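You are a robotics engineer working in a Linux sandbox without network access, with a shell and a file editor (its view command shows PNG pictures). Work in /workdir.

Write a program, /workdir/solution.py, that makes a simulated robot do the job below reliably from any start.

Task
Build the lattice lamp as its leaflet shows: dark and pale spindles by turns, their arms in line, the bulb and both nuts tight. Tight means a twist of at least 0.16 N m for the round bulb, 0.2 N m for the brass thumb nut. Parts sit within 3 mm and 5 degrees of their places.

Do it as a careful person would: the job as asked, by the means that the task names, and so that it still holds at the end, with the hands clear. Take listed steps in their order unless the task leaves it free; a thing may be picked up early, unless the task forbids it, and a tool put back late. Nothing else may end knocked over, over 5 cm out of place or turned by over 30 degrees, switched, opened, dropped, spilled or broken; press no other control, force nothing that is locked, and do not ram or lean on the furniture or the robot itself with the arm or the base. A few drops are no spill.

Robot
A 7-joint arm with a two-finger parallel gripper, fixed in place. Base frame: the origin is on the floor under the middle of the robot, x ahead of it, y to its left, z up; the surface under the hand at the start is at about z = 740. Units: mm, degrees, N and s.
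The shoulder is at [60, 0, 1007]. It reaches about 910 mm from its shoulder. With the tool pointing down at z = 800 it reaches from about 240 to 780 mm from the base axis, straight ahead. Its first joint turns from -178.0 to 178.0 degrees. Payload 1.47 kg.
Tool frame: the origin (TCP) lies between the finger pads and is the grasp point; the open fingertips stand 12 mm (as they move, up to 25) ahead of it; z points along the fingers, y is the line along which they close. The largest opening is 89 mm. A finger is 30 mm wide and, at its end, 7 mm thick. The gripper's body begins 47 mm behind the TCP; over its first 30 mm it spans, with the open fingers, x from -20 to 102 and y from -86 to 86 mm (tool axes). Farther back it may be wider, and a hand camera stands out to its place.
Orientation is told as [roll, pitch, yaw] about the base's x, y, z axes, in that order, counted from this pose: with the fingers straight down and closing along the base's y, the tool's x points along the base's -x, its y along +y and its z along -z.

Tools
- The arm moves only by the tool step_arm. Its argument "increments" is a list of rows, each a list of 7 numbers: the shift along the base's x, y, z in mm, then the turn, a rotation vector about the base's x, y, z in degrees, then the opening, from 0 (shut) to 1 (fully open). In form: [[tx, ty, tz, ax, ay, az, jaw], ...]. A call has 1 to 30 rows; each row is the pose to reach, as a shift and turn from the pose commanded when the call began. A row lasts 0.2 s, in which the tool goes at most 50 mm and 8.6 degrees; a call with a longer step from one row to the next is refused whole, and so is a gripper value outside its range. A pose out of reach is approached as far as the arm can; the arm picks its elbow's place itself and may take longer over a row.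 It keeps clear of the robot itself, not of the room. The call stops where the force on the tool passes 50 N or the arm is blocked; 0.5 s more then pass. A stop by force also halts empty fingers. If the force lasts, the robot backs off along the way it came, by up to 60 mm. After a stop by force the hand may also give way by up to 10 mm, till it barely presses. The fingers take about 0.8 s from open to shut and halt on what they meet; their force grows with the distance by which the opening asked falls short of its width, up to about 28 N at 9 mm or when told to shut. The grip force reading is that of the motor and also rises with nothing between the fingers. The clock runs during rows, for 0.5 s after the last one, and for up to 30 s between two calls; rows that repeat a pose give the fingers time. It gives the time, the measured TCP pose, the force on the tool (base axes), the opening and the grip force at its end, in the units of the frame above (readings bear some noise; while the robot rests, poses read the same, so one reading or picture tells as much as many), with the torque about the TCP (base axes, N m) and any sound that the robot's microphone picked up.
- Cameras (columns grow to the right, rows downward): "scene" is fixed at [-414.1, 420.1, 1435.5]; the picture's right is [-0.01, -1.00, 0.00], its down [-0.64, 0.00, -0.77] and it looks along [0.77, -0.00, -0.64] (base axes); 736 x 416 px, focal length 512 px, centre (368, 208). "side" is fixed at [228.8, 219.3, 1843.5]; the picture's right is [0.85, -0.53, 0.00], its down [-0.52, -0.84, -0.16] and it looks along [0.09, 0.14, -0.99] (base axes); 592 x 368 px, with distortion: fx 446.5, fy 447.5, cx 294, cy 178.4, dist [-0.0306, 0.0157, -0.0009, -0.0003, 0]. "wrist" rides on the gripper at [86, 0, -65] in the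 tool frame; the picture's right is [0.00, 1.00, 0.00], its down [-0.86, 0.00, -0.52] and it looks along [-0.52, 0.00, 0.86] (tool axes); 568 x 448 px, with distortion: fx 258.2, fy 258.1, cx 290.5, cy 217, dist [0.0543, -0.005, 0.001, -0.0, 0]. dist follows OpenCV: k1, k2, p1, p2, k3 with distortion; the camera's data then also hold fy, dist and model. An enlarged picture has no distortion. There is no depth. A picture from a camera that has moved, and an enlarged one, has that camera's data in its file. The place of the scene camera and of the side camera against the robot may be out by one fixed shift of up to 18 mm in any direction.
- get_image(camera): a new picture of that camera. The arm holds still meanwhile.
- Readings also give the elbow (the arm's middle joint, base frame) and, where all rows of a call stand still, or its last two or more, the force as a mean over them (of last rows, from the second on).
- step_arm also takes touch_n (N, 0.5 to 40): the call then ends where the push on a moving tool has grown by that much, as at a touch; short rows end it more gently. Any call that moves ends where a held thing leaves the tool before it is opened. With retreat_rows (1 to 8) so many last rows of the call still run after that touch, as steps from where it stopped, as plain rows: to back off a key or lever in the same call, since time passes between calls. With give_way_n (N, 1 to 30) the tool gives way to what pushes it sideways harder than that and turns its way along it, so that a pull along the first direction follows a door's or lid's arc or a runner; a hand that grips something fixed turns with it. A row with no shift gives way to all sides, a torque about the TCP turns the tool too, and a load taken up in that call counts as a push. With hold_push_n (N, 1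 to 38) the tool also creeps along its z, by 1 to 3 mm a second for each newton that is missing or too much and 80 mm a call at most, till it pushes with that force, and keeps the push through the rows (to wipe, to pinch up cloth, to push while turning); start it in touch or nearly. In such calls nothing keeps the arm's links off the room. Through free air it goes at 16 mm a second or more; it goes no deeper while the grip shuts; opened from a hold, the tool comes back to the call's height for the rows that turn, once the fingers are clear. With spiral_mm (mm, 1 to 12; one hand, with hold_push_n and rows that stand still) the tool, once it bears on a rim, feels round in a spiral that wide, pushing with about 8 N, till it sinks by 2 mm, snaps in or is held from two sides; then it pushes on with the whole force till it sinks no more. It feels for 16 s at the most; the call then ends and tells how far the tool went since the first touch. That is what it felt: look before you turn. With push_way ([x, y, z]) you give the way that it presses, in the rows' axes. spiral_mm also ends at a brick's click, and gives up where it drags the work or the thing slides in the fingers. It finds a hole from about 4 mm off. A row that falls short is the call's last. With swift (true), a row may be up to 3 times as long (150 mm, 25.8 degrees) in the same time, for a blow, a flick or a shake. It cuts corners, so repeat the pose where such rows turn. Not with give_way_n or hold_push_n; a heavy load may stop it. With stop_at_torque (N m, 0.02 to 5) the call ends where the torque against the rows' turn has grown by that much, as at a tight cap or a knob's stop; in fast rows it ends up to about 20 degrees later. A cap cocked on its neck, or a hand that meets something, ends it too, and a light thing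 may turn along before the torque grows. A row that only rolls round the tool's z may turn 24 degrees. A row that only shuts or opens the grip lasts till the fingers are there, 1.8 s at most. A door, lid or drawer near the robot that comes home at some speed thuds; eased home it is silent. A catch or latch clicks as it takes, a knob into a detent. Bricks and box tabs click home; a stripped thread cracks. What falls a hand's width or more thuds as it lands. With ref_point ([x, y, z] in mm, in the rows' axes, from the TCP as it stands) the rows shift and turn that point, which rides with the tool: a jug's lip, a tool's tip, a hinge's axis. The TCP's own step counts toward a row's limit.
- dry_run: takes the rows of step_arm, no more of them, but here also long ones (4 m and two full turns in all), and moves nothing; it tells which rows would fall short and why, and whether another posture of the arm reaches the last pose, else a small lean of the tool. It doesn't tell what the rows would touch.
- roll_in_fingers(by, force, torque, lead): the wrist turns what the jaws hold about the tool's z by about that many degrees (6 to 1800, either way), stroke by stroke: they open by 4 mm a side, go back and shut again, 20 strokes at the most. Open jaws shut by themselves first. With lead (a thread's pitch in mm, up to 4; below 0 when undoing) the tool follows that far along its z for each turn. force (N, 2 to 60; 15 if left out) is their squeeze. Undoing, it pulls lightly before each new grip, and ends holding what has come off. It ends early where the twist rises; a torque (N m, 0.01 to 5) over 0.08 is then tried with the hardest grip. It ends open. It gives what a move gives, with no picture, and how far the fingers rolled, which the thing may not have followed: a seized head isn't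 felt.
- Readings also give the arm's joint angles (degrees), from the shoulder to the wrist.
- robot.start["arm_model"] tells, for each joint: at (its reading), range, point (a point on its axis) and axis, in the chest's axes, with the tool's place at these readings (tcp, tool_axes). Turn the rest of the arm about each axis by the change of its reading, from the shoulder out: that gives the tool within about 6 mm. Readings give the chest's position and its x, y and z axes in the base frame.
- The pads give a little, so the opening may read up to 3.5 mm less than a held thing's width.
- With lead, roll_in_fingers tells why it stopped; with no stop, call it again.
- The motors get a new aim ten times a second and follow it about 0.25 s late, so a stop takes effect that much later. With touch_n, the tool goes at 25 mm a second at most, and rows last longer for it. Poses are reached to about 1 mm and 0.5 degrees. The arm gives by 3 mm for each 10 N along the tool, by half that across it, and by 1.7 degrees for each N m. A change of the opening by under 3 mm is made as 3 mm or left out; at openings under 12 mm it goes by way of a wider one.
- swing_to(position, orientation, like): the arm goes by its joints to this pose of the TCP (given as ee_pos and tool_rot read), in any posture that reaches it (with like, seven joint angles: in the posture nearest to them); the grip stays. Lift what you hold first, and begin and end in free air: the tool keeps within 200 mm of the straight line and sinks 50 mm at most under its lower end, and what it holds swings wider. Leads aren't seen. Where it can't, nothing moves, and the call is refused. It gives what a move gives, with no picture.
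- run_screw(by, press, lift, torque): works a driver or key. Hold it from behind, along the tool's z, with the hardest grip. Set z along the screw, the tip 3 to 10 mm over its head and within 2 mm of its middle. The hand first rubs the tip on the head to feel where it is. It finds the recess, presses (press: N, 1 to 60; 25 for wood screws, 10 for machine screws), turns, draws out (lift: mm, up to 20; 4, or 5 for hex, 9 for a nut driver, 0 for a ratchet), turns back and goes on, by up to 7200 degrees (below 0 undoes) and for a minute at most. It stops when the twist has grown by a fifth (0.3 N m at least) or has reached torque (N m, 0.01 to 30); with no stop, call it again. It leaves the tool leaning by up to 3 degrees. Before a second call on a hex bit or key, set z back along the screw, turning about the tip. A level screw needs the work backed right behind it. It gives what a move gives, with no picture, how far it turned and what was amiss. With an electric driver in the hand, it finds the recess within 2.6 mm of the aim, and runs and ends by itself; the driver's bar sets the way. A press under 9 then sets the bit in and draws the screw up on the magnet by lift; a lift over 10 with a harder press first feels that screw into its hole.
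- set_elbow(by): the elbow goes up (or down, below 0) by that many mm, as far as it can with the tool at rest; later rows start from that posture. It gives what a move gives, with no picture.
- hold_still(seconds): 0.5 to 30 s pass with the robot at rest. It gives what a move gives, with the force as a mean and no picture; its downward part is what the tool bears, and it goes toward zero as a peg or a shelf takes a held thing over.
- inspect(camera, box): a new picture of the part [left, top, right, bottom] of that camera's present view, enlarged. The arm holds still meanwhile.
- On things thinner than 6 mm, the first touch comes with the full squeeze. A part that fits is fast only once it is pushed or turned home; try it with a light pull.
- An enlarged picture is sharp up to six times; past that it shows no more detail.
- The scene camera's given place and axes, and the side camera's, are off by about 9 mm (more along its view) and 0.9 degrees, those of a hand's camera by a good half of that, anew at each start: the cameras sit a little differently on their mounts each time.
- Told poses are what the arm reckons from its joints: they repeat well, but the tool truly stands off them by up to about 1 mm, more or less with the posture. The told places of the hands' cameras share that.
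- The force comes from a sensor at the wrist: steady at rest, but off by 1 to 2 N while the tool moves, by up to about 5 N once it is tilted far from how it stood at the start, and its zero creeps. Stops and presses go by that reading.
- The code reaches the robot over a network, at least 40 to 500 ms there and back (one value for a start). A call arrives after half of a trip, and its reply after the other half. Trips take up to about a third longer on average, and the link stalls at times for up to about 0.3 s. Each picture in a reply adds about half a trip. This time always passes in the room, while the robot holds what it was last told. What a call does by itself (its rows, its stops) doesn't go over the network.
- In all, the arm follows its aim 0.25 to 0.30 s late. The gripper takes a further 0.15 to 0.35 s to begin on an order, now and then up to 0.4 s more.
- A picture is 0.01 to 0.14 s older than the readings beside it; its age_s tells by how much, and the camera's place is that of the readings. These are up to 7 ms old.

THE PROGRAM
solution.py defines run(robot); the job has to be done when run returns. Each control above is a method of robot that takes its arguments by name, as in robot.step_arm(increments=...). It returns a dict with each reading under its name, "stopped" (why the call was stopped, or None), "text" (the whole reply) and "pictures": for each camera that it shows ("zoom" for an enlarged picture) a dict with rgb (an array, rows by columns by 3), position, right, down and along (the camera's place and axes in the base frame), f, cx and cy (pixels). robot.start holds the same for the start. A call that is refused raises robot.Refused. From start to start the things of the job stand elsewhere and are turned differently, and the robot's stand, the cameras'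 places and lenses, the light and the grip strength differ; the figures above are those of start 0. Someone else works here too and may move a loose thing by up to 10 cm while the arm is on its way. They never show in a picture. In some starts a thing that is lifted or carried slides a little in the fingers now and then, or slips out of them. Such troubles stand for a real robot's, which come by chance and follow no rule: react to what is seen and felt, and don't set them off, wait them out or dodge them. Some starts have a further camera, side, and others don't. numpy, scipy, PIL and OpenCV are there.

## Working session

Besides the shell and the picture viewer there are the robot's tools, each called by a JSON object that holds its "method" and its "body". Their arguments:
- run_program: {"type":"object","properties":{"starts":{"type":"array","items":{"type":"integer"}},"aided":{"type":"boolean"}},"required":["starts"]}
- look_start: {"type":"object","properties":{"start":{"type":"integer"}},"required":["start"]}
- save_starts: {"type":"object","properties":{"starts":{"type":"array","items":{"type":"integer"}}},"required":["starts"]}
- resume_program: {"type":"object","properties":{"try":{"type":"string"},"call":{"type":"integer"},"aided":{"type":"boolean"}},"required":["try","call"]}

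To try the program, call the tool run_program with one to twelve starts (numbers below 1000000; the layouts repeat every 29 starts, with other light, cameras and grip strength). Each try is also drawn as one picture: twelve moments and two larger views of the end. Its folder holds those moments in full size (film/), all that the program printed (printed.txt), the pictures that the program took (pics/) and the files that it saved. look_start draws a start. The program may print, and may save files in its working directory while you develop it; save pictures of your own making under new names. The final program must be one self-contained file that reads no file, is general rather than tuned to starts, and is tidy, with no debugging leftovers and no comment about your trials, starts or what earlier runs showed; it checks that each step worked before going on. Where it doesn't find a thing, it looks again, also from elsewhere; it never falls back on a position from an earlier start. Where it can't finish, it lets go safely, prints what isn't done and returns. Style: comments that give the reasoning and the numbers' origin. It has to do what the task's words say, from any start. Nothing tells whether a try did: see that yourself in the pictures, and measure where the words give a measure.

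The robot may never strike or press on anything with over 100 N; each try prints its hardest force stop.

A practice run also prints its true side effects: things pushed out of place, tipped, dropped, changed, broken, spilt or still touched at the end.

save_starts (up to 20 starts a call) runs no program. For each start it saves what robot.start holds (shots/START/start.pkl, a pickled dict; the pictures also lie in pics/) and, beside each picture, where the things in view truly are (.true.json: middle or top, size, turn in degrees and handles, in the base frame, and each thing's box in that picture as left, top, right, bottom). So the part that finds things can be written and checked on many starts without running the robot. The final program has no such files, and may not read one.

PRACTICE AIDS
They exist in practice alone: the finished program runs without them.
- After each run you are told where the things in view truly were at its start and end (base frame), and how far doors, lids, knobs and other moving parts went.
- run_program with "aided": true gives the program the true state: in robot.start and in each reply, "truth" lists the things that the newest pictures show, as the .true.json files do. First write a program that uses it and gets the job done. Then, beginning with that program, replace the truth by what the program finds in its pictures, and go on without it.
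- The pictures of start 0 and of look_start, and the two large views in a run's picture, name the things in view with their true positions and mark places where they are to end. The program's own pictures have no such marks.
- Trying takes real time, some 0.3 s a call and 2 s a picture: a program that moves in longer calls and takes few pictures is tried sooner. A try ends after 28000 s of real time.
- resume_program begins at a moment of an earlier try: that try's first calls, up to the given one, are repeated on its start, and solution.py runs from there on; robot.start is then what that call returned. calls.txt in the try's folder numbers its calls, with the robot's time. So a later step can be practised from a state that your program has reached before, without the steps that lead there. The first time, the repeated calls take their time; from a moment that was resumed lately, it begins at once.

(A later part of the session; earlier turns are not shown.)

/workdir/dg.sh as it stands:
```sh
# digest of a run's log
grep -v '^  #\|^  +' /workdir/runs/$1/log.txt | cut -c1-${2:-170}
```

```bash
cd /workdir; for s in 19 4 8 0; do echo == $s; bash dg.sh 029_start$s 150 | awk '/PRINT|False|ACCEPTED|^\+|sight|along|arms|PUSHED|STARTED|judge .* panel/'; done
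```

```text
== 19
plan bulb cost 6.6 tilt 48 final False take [596.1, 43.9, 774.5, 178.7, -22.4, -8.0] put [689.3, -53.4, 809.8, 180.0, 48.0, -90.0] 0.1s
plan bulb cost 6.5 tilt 48 final False take [596.8, 43.9, 775.1, 177.9, -22.4, -9.2] put [689.3, -53.4, 809.8, 180.0, 48.0, -90.0] 0.0s
in hand 173 0.79/350 0.49/342 0.49/342 0.79/350 [0.0, 0.0, 0.0, 0.0, 0.0, -0.0] ACCEPTED TRUE [0.7, -0.2, -0.0] tilt 2 vs 2.0
in hand 296 0.80/434 0.50/439 0.50/439 0.80/434 [-0.0, -0.0, 0.0, 0.0, 0.0, 0.0] ACCEPTED TRUE [1.0, -0.3, -0.1] tilt 0 vs 0.4 yaw 0.4
plan upper spindle 4 cost 5.8 tilt -15 final False take [395.4, 646.4, 819.4, -179.9, -14.9, 62.0] put [348.8, 565.5, 830.4, 180.0, -15.0, 30.0] 0.3s
plan upper spindle 4 cost 5.8 tilt -15 final False take [395.1, 646.4, 819.6, -179.9, -15.0, 62.5] put [420.5, 500.6, 830.4, 180.0, -15.0, 90.0] 0.2s
PUSHED FLAT lower spindle 5
PUSHED FLAT upper spindle 4
PUSHED FLAT upper spindle 5
PUSHED FLAT lower spindle 5
PUSHED FLAT upper spindle 3
arms 0.7(-1.3) 0.3(-0.9) -4.8(4.2) 0.7(-1.3) -4.8(4.2) 2.6(-1.2) 0.9(-0.6) 2.5(-2.1) 0.4(-1.0) 5.0(-4.6)
arms 1.9(-2.6) 0.4(-1.0) -3.6(3.0) 0.6(-1.3) 1.2(-1.8) 2.6(-1.2) 0.8(-0.4) 3.0(-2.6) 0.2(-0.8) 0.6(-0.2)
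arms -0.7(0.1) -1.2(0.6) -0.2(-0.4) -0.1(-0.6) 0.5(-1.1) 2.1(-0.7) -0.1(0.5) 1.6(-1.2) 0.1(-0.7) 0.2(0.1)
plan panel cost 6.9 tilt 30 final False take [749.7, 226.4, 901.7, -176.2, 29.9, 131.9] put [58.3, 553.6, 889.7, 180.0, 30.0, -150.0] 0.1s
plan panel cost 6.8 tilt 30 final False take [749.6, 226.3, 901.7, -176.5, 29.9, 131.8] put [50.1, 573.6, 889.7, -180.0, 30.0, -165.0] 0.1s
along panel 841 0.83/250 change in panel axes [7.9, -0.3, -3.6, -0.2, -3.1, -0.0]
sight panel [-1.1, 0.3, -0.6, -3.2, 0.5, 0.2]
sight panel [0.6, 0.9, 0.7, 3.9, 0.1, 0.1]
sight panel [-2.2, 0.5, -0.8, -3.2, 0.5, 0.2]
sight panel [-4.0, 0.7, -1.4, 0.4, 0.9, 0.1]
sight panel [-0.2, 0.5, 0.6, 0.6, 0.0, -0.1]
judge 904 panel True 0.86/332 [-0.2, -0.1, 0.6, 0.5, -0.3, -0.1] 
PRINT undone []
== 4
judge 368 upper left post False 0.87/590 [2.0, -1.4, 1.0, 0.1, 0.2, 0.0] TRUE [-0.2, 0.8, -0.5] tilt 0 vs 0.2
PRINT upper left post: the part is not seen to sit right
in hand 406 0.67/361 0.38/345 0.38/345 0.67/361 [0.0, 0.0, 0.0, 0.0, 0.0, 0.0] ACCEPTED TRUE [0.7, 0.9, 0.2] tilt 22 vs 19.8
arms 1.5(-1.3) 0.3(-0.1) -1.7(1.9) 1.4(-1.2) 0.5(-0.3) 0.8(-0.6) 0.5(-0.4) 0.6(-0.4) 0.6(-0.4) 0.7(-0.5)
plan panel cost 5.8 tilt 30 final False take [776.0, 153.1, 902.1, -176.4, 30.0, 144.5] put [571.4, 270.0, 889.7, 180.0, 30.0, -75.0] 0.1s
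plan panel cost 5.5 tilt 30 final False take [776.0, 153.1, 902.1, -176.5, 30.0, 144.4] put [548.3, 321.3, 889.7, 180.0, 30.0, 150.0] 0.1s
along panel 731 0.85/233 change in panel axes [1.5, 0.1, -0.7, 0.0, -0.6, 0.0]
sight panel [1.2, 1.1, -0.8, -3.3, -0.5, -0.3]
sight panel [2.5, 1.1, -1.1, 3.7, -1.2, -0.2]
sight panel [1.3, 0.7, -0.6, -3.4, -0.5, -0.2]
sight panel [2.0, 1.2, -0.4, 3.7, -0.8, -0.2]
sight panel [1.6, 1.0, -1.0, -3.4, -0.6, -0.3]
sight panel [3.7, 1.3, -1.4, 0.4, -1.1, -0.2]
sight panel [-2.6, -1.1, 0.6, -0.2, 0.5, -0.3]
judge 814 panel False 0.82/386 [-1.9, 0.7, 0.6, 0.2, 0.6, -0.3] 
PRINT panel: the part is not seen to sit right
sight panel [-0.5, -0.0, 0.8, 0.2, -0.1, 0.0]
judge 836 panel True 0.90/780 [-0.6, 0.3, 0.8, 0.0, -0.2, 0.0] 
PRINT undone []
== 8
plan bulb cost 5.2 tilt -36 final False take [617.3, -102.9, 773.4, -178.9, 34.4, -61.8] put [721.8, -144.2, 811.2, 180.0, -36.0, -75.0] 0.1s
plan bulb cost 5.6 tilt -36 final False take [618.6, -103.9, 772.4, 177.1, 34.4, -64.9] put [721.8, -144.2, 811.2, 180.0, -36.0, -75.0] 0.1s
in hand 88 0.85/158 0.20/153 0.20/153 0.85/158 [0.0, 0.0, 0.0, -0.0, -0.0, -0.0] ACCEPTED 
in hand 161 0.91/183 0.85/158 0.85/158 0.91/183 [0.0, -0.0, 0.0, 0.0, -0.0, -0.0] ACCEPTED 
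in hand 193 0.79/291 0.60/288 0.60/288 0.79/291 [0.0, 0.0, 0.0, 0.0, -0.0, -0.0] ACCEPTED 
PRINT bulb: as the part now sits, the hand has no room
in hand 199 0.78/284 0.27/280 0.27/280 0.78/284 [0.0, -0.0, 0.0, 0.0, -0.0, 0.0] ACCEPTED 
judge 230 bulb False 0.14/381 [-0.0, -0.0, -3.7, -0.0, 0.0, 0.0] 
in hand 278 0.79/341 0.67/336 0.67/336 0.79/341 [-0.0, 0.0, 0.0, 0.0, -0.0, -0.0] ACCEPTED TRUE [0.9, -0.4, 1.2] tilt 0 vs 0.4
PRINT lower spindle 5: the part slipped out
+ dark spindle 0.29/0.62 [280.9, 548.6, 748.3, 90.0, 0.3, -177.2] TRUE [1.1, 0.4, 0.7] tilt 90 vs 90.0 yaw 0.2
in hand 495 0.79/408 0.36/445 0.36/445 0.79/408 [0.0, 0.0, 0.0, 0.0, -0.0, 0.0] ACCEPTED TRUE [-0.2, 0.3, 0.9] tilt 0 vs 0.2 yaw -0.2
in hand 589 0.76/390 0.89/186 0.89/186 0.76/390 [-0.0, -0.0, 0.0, -0.0, -0.0, 0.0] ACCEPTED TRUE [-1.8, 2.7, -2.1] tilt 1 vs 7.1
judge 648 upper right post False 0.88/352 [-1.0, -0.1, 3.8, 1.0, 0.4, -0.0] TRUE [1.0, -1.4, -1.9] tilt 0 vs 1.2
PRINT upper right post: the part is not seen to sit right
in hand 715 0.75/370 0.40/385 0.40/385 0.75/370 [0.0, 0.0, 0.0, 0.0, 0.0, 0.0] ACCEPTED TRUE [0.8, -0.2, 0.4] tilt 1 vs 1.0 yaw -0.1
in hand 743 0.84/407 0.40/450 0.40/450 0.84/407 [0.0, 0.0, 0.0, 0.0, 0.0, -0.0] ACCEPTED TRUE [-0.4, -0.2, 1.1] tilt 0 vs 0.5 yaw -0.1
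plan upper spindle 2 cost 11.5 tilt -75 final False take [277.6, 612.2, 770.1, 179.7, 15.0, 92.7] put [338.1, 512.4, 814.5, 180.0, -75.0, -30.0] 0.1s
plan upper spindle 2 cost 11.4 tilt -75 final False take [278.5, 612.7, 769.9, -179.5, 15.0, 92.8] put [375.9, 490.6, 814.5, 180.0, -75.0, 150.0] 0.1s
PRINT top rail: the looks do not agree
judge 881 top rail False 0.17/2362 [0.5, -0.2, 2.6, -0.2, -0.3, -0.0] 
+ top rail 0.28/0.62 [474.1, 96.8, 739.6, -0.0, -0.1, 139.7] 
PRINT top rail: the looks do not agree
judge 925 top rail False 0.17/2139 [0.5, 0.1, 10.3, 0.3, -0.1, 0.3] 
+ top rail 0.32/0.64 [474.1, 97.0, 739.6, -0.0, -0.1, 139.8] 
PRINT top rail: the looks do not agree
PRINT undone ['top rail', 'left nut', 'right nut', 'panel']
== 0
in hand 234 0.80/442 0.42/464 0.42/464 0.80/442 [0.0, 0.0, 0.0, -0.0, -0.0, -0.0] ACCEPTED TRUE [0.3, 0.5, 0.4] tilt 0 vs 0.2 yaw -0.4
arms 0.2(0.3) -1.1(1.6) -0.1(-0.4) -0.7(0.3) 0.4(-0.9) 0.2(0.3) 0.2(-0.6) 0.2(0.3) 0.2(0.3) 1.0(-0.5)
along panel 699 0.88/183 change in panel axes [0.8, -0.3, -0.4, -0.2, -0.3, -0.0]
sight panel [2.6, 1.1, -1.5, -3.3, -0.6, -0.2]
sight panel [2.4, 0.9, -1.7, 0.2, -0.6, -0.1]
sight panel [-0.6, -0.4, 0.7, -0.0, -0.1, 0.1]
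judge 752 panel True 0.89/621 [-0.8, 0.3, 0.8, -0.1, -0.0, 0.1] 
PRINT undone []
```

```bash
cd /workdir; wc -l src/*.py; bash dg.sh 029_start8 | grep -A3 "plan top rail" | cut -c1-220 | head -80
```

```text
   230 src/10_shapes.py
   100 src/20_models.py
   290 src/30_vision.py
   339 src/40_search.py
   107 src/45_grips.py
   176 src/50_arm.py
   185 src/60_plan.py
   340 src/70_work.py
   370 src/80_build.py
  2137 total
plan top rail cost 3.4 tilt 0 final True take [439.9, 126.1, 767.9, -180.0, 0.0, -40.3] put [477.4, 208.1, 952.8, 180.0, 0.1, -40.9] 0.1s
look 852 top rail 0.80/534 [1.1, -1.3, -0.4, -0.0, 0.0, -0.0] 
plan top rail cost 3.5 tilt -15 final True take [436.1, 129.0, 770.7, -180.0, -15.0, -40.3] put [472.6, 212.3, 956.1, 180.0, -14.9, -40.9] 0.0s
look 856 top rail 0.75/588 [-0.2, -0.3, 0.3, -0.0, -0.0, -0.1] 
plan top rail cost 2.1 tilt 0 final True take [463.7, 105.1, 767.7, 180.0, 0.0, -40.3] put [500.1, 188.4, 952.7, 180.0, 0.1, -40.9] 0.0s
look 860 top rail 0.79/568 [-0.0, 0.4, -0.2, 0.0, 0.0, 0.0] 
plan top rail cost 3.5 tilt -15 final True take [435.9, 129.0, 770.9, 180.0, -15.0, -40.3] put [472.6, 212.3, 956.1, 180.0, -14.9, -40.9] 0.0s
PRINT top rail: the looks do not agree
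CHECKPOINT 860 RECOVER top rail t 1411.8
TRUTH [(' plinth', [540.0, 210.0, 845.0], 0), ('spindle', [485.0, 202.0, 895.0], 180), ('spindle', [458.0, 225.0, 813.0], 0), ('spindle', [567.0, 131.0, 813.0], 0), ('spi
--
plan top rail cost 2.8 tilt 0 final True take [497.1, 77.4, 767.3, -180.0, 0.1, -40.3] put [534.2, 158.9, 952.9, 179.9, 0.1, -40.9] 0.0s
look 895 top rail 0.80/582 [0.9, -0.6, -0.1, -0.0, -0.0, -0.1] 
plan top rail cost 4.2 tilt -30 final True take [431.4, 133.4, 772.0, 180.0, -30.0, -40.4] put [468.2, 216.0, 957.7, 179.8, -29.9, -40.8] 0.0s
look 901 top rail 0.73/642 [-0.1, -0.3, 0.3, -0.0, 0.0, 0.0] 
plan top rail cost 3.7 tilt -30 final True take [442.7, 123.4, 772.3, 180.0, -30.0, -40.3] put [479.5, 206.2, 957.7, 179.8, -29.9, -40.8] 0.0s
look 905 top rail 0.75/640 [-0.3, -0.2, 0.1, -0.0, -0.0, -0.0] 
plan top rail cost 2.6 tilt 0 final True take [497.6, 76.3, 767.7, 180.0, 0.0, -40.4] put [534.2, 158.9, 952.9, 179.9, 0.1, -40.9] 0.0s
PRINT top rail: the looks do not agree
CHECKPOINT 905 RECOVER top rail t 1496.5
TRUTH [(' plinth', [540.0, 210.0, 845.0], 0), ('spindle', [485.0, 202.0, 895.0], 180), ('spindle', [458.0, 225.0, 813.0], 0), ('spindle', [567.0, 131.0, 813.0], 0), ('spi
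--
plan top rail cost 2.8 tilt 0 final True take [451.2, 116.4, 767.4, -180.0, 0.1, -40.2] put [488.9, 198.3, 952.9, 179.8, 0.2, -40.9] 0.0s
look 938 top rail 0.80/547 [1.1, -1.2, -0.0, -0.1, -0.0, -0.1] 
plan top rail cost 3.1 tilt -15 final True take [447.4, 119.4, 770.7, 180.0, -15.0, -40.3] put [484.0, 202.5, 956.2, 179.8, -14.8, -40.8] 0.0s
look 942 top rail 0.72/585 [-0.2, -0.2, 0.3, 0.0, 0.0, -0.0] 
plan top rail cost 2.7 tilt 0 final True take [452.2, 115.0, 767.7, 180.0, 0.0, -40.3] put [488.9, 198.3, 952.9, 179.8, 0.2, -40.9] 0.0s
look 946 top rail 0.80/540 [0.1, 0.6, -0.3, -0.0, -0.0, -0.0] 
plan top rail cost 4.2 tilt -30 final True take [431.4, 133.3, 772.1, 180.0, -30.0, -40.3] put [468.2, 216.3, 957.6, 179.8, -29.8, -40.8] 0.0s
PRINT top rail: the looks do not agree
CHECKPOINT 946 end t 1572.3
PRINT undone ['top rail', 'left nut', 'right nut', 'panel']
```

```bash
cd /workdir; cat src/70_work.py
```

```text
# ---------------------------------------------------------------------------
# Handling the parts.
# ---------------------------------------------------------------------------
LOOKOUT = TABLE + 340.      # clears the leaflet, the tallest thing
# Level offsets at which a hole is felt for; the chamfers catch a part from about 1 mm off.
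TAPS = np.vstack([np.zeros((1, 3)), circle(1.4, 0., 1.5)[0][::2], circle(2.8, 0., 1.6)[0]])


def squared(seen, planned):
    """A part's pose in the closed hand: the pads centre it, and leave it its place and lean in their plane."""
    change = untwist(seen @ inverse(planned))
    return twist(change * [1, 0, 1, 0, 1, 0]) @ planned


def twin(kind, pose, like):
    """Of the poses in which a part looks as in this one, the nearest to the other."""
    alike = pose @ symmetries(kind)
    return alike[(alike[:, :3, :3] * like[:3, :3]).sum(axis=(1, 2)).argmax()]


def play(thing):
    """How freely a look from the grip's side may move a part; it shows the panel edge on only."""
    if thing.kind == 'panel':
        return doubt([.05, 2., .05, .5, .02, .5], thing.pose)
    return LEVEL if thing.lean < 20 or laid_flat(thing) is not None else FREE


class Worker:
    """Looks for things, takes them and puts them down."""

    def __init__(self, robot):
        self.robot = robot
        self.arm = Arm(robot)
        self.table = Table(self.arm.camera)
        self.planner = Planner(self.arm, self.table)
        self.held = self.grip = self.in_hand = None
        self.sweeps = 0
        scene = robot.start['pictures']['scene']        # the fixed camera is aimed at the work
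        eye, along = np.array(scene['position']), np.array(scene['along'])
        self.middle = eye + along * (TABLE - eye[2]) / along[2]

    def rise(self):
        """Straight up, to above everything on the table."""
        arm = self.arm
        arm.follow(self.planner.within_reach(arm.line(arm.pose, shift(z=max(0., LOOKOUT - arm.pose[2, 3])) @ arm.pose)))
        arm.raise_elbow()
        self.track()

    def travel(self, target, loosely=False):
        arm = self.arm
        if abs(arm.joints[2]) > 85:
            # At 420 mm from the first joint the upper arm stands upright, so it can turn on the spot.
            self.go(arm.from_polar(arm.polar(arm.pose) * [1, 0, 0, 0, 0, 1] + [0, 420., LOOKOUT + 70., 0, 0, 0]))
            arm.untwist_shoulder()
        self.go(target)
        self.check('the pose is out of reach' if arm.steps(arm.pose, target, 5., 3.) > 1 and not loosely else None)

    def go(self, target):
        arm = self.arm
        arm.raise_elbow()
        self.track()
        for leg in self.planner.way(target, self.held):
            if len(leg) > 1 or arm.steps(arm.pose, leg[0], 1., .5) > 1:
                self.check(arm.follow(leg))
        arm.raise_elbow()

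    def track(self):
        if self.held:
            self.held.pose = self.arm.pose @ self.in_hand

    def check(self, stopped):
        """Raise a hitch if a move was cut short or the part is out of the hand."""
        self.track()
        if self.held and (self.arm.opening < max(self.grip.width - 5., 1.) or 'left' in (stopped or '')):
            self.table.things.remove(self.held)
            self.held = None
            raise Hitch('the part slipped out')
        if stopped:
            raise Hitch(stopped)

    def sweep(self):
        """Pictures of the whole table from two arcs round the robot, each time from a little elsewhere."""
        arm, views = self.arm, []
        middle = bearing(self.middle - arm.shoulder) + (0, 6, -4)[self.sweeps % 3]
        self.sweeps += 1
        self.rise()
        arm.set_opening(FULL_OPENING)
        for azimuth, distance, heading in ([(14 * k - 9, 400., 90) for k in range(-4, 5)]
                                           + [(11 * k + 6, 590., -90) for k in range(5, -6, -1)]):
            lookout = hand_pose((distance, 0., LOOKOUT), heading, -15.)
            arm.follow(arm.arc(arm.pose, shift(*arm.shoulder[:2]) @ turn('z', middle + azimuth) @ lookout))
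            views.append(arm.wide())
        return views

    def study(self, spot, reach, count):
        """Enlarged pictures of a spot's surroundings from several sides."""
        views = []
        self.rise()
        self.arm.set_opening(FULL_OPENING)
        for pose in self.planner.vantages(spot, 330., count):
            self.travel(pose, loosely=True)
            views.append(self.arm.zoom([spot], reach))
        return views

    def survey(self):
        """Find the plinth, learn from it how the camera sits, and find all else."""
        arm, table = self.arm, self.table
        while not table.plinth:
            if self.sweeps == 3:
                raise Hitch('the plinth is not to be seen')
            views = self.sweep()
            table.find_plinth(views, self.middle)
        table.things = [table.plinth]
        fingers = []
        for opening in (50., 20.):
            arm.set_opening(opening)
            fingers.append(arm.zoom(apply(arm.pose, finger_outline(50.).ends.reshape(-1, 3)), 8.))
        table.calibrate(views, fingers)
        table.recognise(views, table.plinth.centre, 720.)
        self.search(KIT)

    def search(self, kinds):
        """Look for what is missing: closely where the pictures gave a hint of it, then on the whole table."""
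        table = self.table
        for sweep in (False, True):
            if sweep and any(map(table.missing, kinds)):
                views = self.sweep()
                table.follow_plinth(views)
                table.review(views, table.plinth.centre, 620.)
            for spot in table.hints(kinds):
                if any(map(table.missing, kinds)):
                    table.recognise(self.study(spot, 110., 4), spot, 130.)

    def picture(self, thing, margin):
        return self.arm.zoom(apply(thing.pose, thing.shape.skin), margin)

    def confirm(self, thing, views):
        """Raise a hitch, and forget the thing, if the pictures do not show it."""
        if match(thing, views, self.table.others(thing))[0] < .45:
            self.table.things.remove(thing)
            self.table.refuted.append(thing)
            raise Hitch('the part is not where it was', thing.centre)

    def look(self, thing):
        """Fit a loose thing from close by."""
        table, view = self.table, self.picture(thing, 12.)
        if thing.kind == 'panel':
            fit(thing, [view], table.others(thing), play(thing))
        else:
            table.settle(thing, [view], 5.)
        if 'spindle' in thing.kind and thing.lean < 20:
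            table.find_arms(thing, [view])
        self.confirm(thing, [view])
        return view

    def take(self, plan, view):
        """Come down on a part, look once more and lift it."""
        arm, thing, grip = self.arm, plan.thing, plan.grip
        tool = plan.source @ grip.tool
        self.planner.failures[thing, grip] += 1.5       # should it come to this part again, another grip is tried
        self.check(arm.glide(shift(z=50) @ tool))
        self.check(arm.glide(tool, 5., touch_n=6.))
        close = self.picture(thing, 8.)
        fit(thing, [view, close], self.table.others(thing), play(thing), (1.5, 1., .6, .4, .3))
        self.confirm(thing, [view, close])
        arm.set_opening(0.)
        arm.rest()
        if abs(arm.opening - grip.width) > min(3.2, grip.width - 1.):
            raise Hitch('the fingers did not close on the part')
        source = twin(thing.kind, thing.pose, plan.source)
        self.held, self.grip, self.in_hand = thing, grip, squared(inverse(arm.pose) @ source, inverse(grip.tool))
        self.check(arm.glide(shift(z=20) @ arm.aim, 5., touch_n=12.))
        self.check(arm.glide(shift(z=30) @ arm.aim, 15.))
        if self.table.over_plinth(source[:3, 3]):
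            self.rise()

    def look_in_hand(self, view):
        """See whether the part has slid between the pads; the round bulb may also have rolled sideways."""
        thing, tool = self.held, self.arm.pose
        self.track()
        others, ball = self.table.others(thing), thing.kind == 'bulb'
        pivot, waist = tool @ shift(*apply(self.in_hand, self.grip.point)), shift(*self.grip.point)
        trial = Thing(thing.kind, thing.pose)
        best_of(trial, [pivot @ turn('y', lean) @ inverse(pivot) @ thing.pose @ waist @ turn('x', roll) @ inverse(waist)
                        for lean in range(-12, 13, 2) for roll in (range(-9, 10, 3) if ball else [0])],
                grid(9., 1.)[:, [0, 2, 1]] @ tool[:3, :3].T, [view], others, .8)
        spreads = [2., 1., 2., 3., 3., 3.] if ball else [2., .1, 2., .1, 3., .1]
        fit(trial, [view], others, doubt(spreads, tool), (1.2, .7, .5, .4, .3, .3))
        if evidence(trial, [view], others) > evidence(thing, [view], others) + .12 * match(thing, [view], others)[1]:
            self.in_hand = inverse(tool) @ trial.pose
            self.track()
        if match(thing, [view], others)[0] < .4:
            raise Hitch('the part sits askew in the hand')

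    def look_along_panel(self, view):
        """Of the held panel the camera sees one narrow end; where that stops tells how it has turned in the fingers."""
        panel = self.held
        self.track()
        others, pivot = self.table.others(panel), panel.pose @ shift(*self.grip.point)
        fit(panel, [view], others, doubt([.02, 1.5, .02, 1., .02, .02], panel.pose), (2., 1.2, .7, .5, .4, .3))
        heights = np.arange(-70., 70., .5)
        end = apply(panel.pose, np.outer(heights, UP) + [panel.shape.solids[0].half[0], 0, 0])
        yellow = sample(view.tone, view.project(end)[0])[:, 2]
        foot = end[20 + np.convolve(yellow, np.repeat([1., -1.], 20), 'valid').argmax()]
        angles = np.arange(-10., 10., .1)
        poses = [pivot @ turn('y', angle) @ inverse(pivot) @ panel.pose for angle in angles]
        corners = view.project(np.array([apply(pose, [panel.shape.solids[0].half[0], 0, 0]) for pose in poses]))[0]
        panel.pose = poses[np.linalg.norm(corners - view.project(foot)[0], axis=1).argmin()]
        self.in_hand = inverse(self.arm.pose) @ panel.pose

    def carry(self, plan, height):
        """Bring the held part this high over its goal and look at both; gives the goal as then seen."""
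        arm, thing, base, goal = self.arm, self.held, plan.base, plan.goal
        self.travel(shift(z=height) @ goal @ inverse(self.in_hand))
        foot = thing.shape.skin[thing.shape.skin[:, 2] < 1.]
        view = arm.zoom(np.vstack([apply(thing.pose, thing.shape.skin), apply(shift(z=-28.) @ thing.pose, foot)]), 14.)
        self.check(None)
        if thing.kind != 'panel':
            self.look_in_hand(view)
        elif self.grip.final:
            self.look_along_panel(view)
        if base:
            relative = inverse(base.pose) @ goal
            share, count = self.table.refit(base, [view], doubt([1., 1., .3, .05, .05, .2]))
            if share < .35 and count > 40:
                raise Hitch('the place is not where it was')
            goal = base.pose @ relative
        if not self.planner.has_room(thing, goal @ inverse(self.in_hand), self.grip.gap):
            raise Hitch('as the part now sits, the hand has no room')
        return goal

    def press(self, tool, mm, force):
        """Go to the pose until the part touches; tells how far above the pose that was."""
        stopped = self.arm.glide(tool, mm, touch_n=force)
        self.check(None if 'as much as was asked' in (stopped or '') else stopped)
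        return self.arm.pose[2, 3] - tool[2, 3]

    def enter(self, tool, entry):
        """Bring the part 4.5 mm into a hole that it meets so far above the tool's pose; gives that pose, corrected.

        The arm gives 3 mm for 10 N, so a part that misses bears on the rim with 15 N at most."""
        arm = self.arm
        self.press(shift(z=entry + 4.) @ tool, 5., 6.)
        force, torque = arm.force, arm.torque
        for tap in TAPS:
            if tap.any():
                self.check(arm.follow([shift(z=entry + 3.) @ aimed, shift(*tap[:2], entry + 3.) @ tool]))
            aimed = shift(*tap) @ tool
            for _ in range(4):
                above = self.press(shift(z=entry - 4.5) @ aimed, 1.5, 14.)
                push = arm.force - force
                end_caught = self.held.shape.radius > 100 and abs((arm.torque - torque) @ tool[:3, 1]) > .25
                if above < 1.4 and push[2] < 3.5 and not end_caught:
                    return aimed
                if np.linalg.norm(push[:2]) < 1.:
                    break
                aimed = shift(*.8 * unit(push[:2])) @ aimed       # the chamfer pushes toward the hole's middle
        raise Hitch('the part does not go in')

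    def lower(self, goal, entries):
        """Bring the held part down to the goal, through each hole that it meets on the way."""
        arm, tool = self.arm, goal @ inverse(self.in_hand)
        self.check(arm.glide(shift(z=arm.pose[2, 3] - tool[2, 3]) @ tool, 10.))
        for entry in entries:
            tool = self.enter(tool, entry)
        if arm.pose[2, 3] - tool[2, 3] > 7:
            self.press(shift(z=4.) @ tool, 5., 8.)
        force = arm.force
        for depth in (2., 4.5, 7.):
            if self.press(shift(z=-depth) @ tool, 1.5, 9.) > depth + 2.5:
                raise Hitch('the part does not go home')
            if arm.force[2] - force[2] > 1.5 or arm.pose[2, 3] > tool[2, 3] + 1. - depth:
                break
        return arm.force - force

    def release(self, pose):
        """Let go of the part, which then has this pose, and back off."""
        arm = self.arm
        arm.set_opening(self.grip.gap)
        if self.held:
            self.held.pose, self.held = pose, None
        arm.glide(shift(z=15) @ arm.aim, 5.)
        arm.glide(shift(z=35) @ arm.aim, 15.)

    def deliver(self, plan, height, put):
        """Carry the part over its goal and put it in; after a miss it is looked at anew, as it may have slid."""
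        goal = self.carry(plan, height)
        hover = self.arm.pose[2, 3]
        try:
            put(goal)
        except Hitch:
            if not self.held:
                raise
            self.check(self.arm.glide(shift(z=hover - self.arm.pose[2, 3]) @ self.arm.pose, 5.))
            goal = self.carry(plan._replace(goal=goal), height)
            put(goal)
        return goal

    def stand(self, plan):
        """Stand the held part at a station."""
        entries = [TABLE + plan.base.shape.skin[:, 2].max() - plan.goal[2, 3]] if plan.base else []
        self.release(self.deliver(plan, sum(entries) + 20., lambda goal: self.lower(goal, entries)))

    def change_grip(self, grip):
        """Stand the panel on the table and move the fingers along it, open so little that they keep it upright."""
        arm, panel = self.arm, self.held
        pose = self.planner.footing(panel, (self.grip, grip))
        self.travel(shift(z=25.) @ pose @ inverse(self.in_hand))
        self.lower(pose, ())
        arm.set_opening(grip.gap)
        self.check(arm.glide(pose @ shift(self.grip.point[0] - grip.point[0], 0, -5.) @ grip.tool, 12.))
        self.check(arm.glide(pose @ grip.tool, 10.))
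        arm.rest()
        arm.set_opening(0.)
        arm.rest()
        self.grip, self.in_hand = grip, squared(inverse(arm.pose) @ pose, inverse(grip.tool))
        self.check(arm.glide(shift(z=30) @ arm.aim, 8.))

    def set_down(self):
        """Be rid of the held part: at a station, or failing that by laying it on the bare table."""
        thing = self.held
        try:
            self.rise()
            plan = self.planner.aside(thing, self.grip, False)
            if plan and np.isfinite(plan.cost):
                self.stand(plan)
        except Hitch as hitch:
            print(f'setting the {thing.kind} aside: {hitch}')
        if self.held:
            self.rise()
            plan = self.planner.aside(thing, self.grip, True)
            if not plan:
                raise Hitch('there is no room to lay the part down')
            tool = plan.goal @ inverse(self.in_hand)
            self.travel(shift(z=25.) @ tool, loosely=True)
            self.press(shift(z=-15.) @ tool, 3., 4.)
            self.release(plan.goal)
            self.table.things.remove(thing)     # it may topple, so it is looked for anew
```

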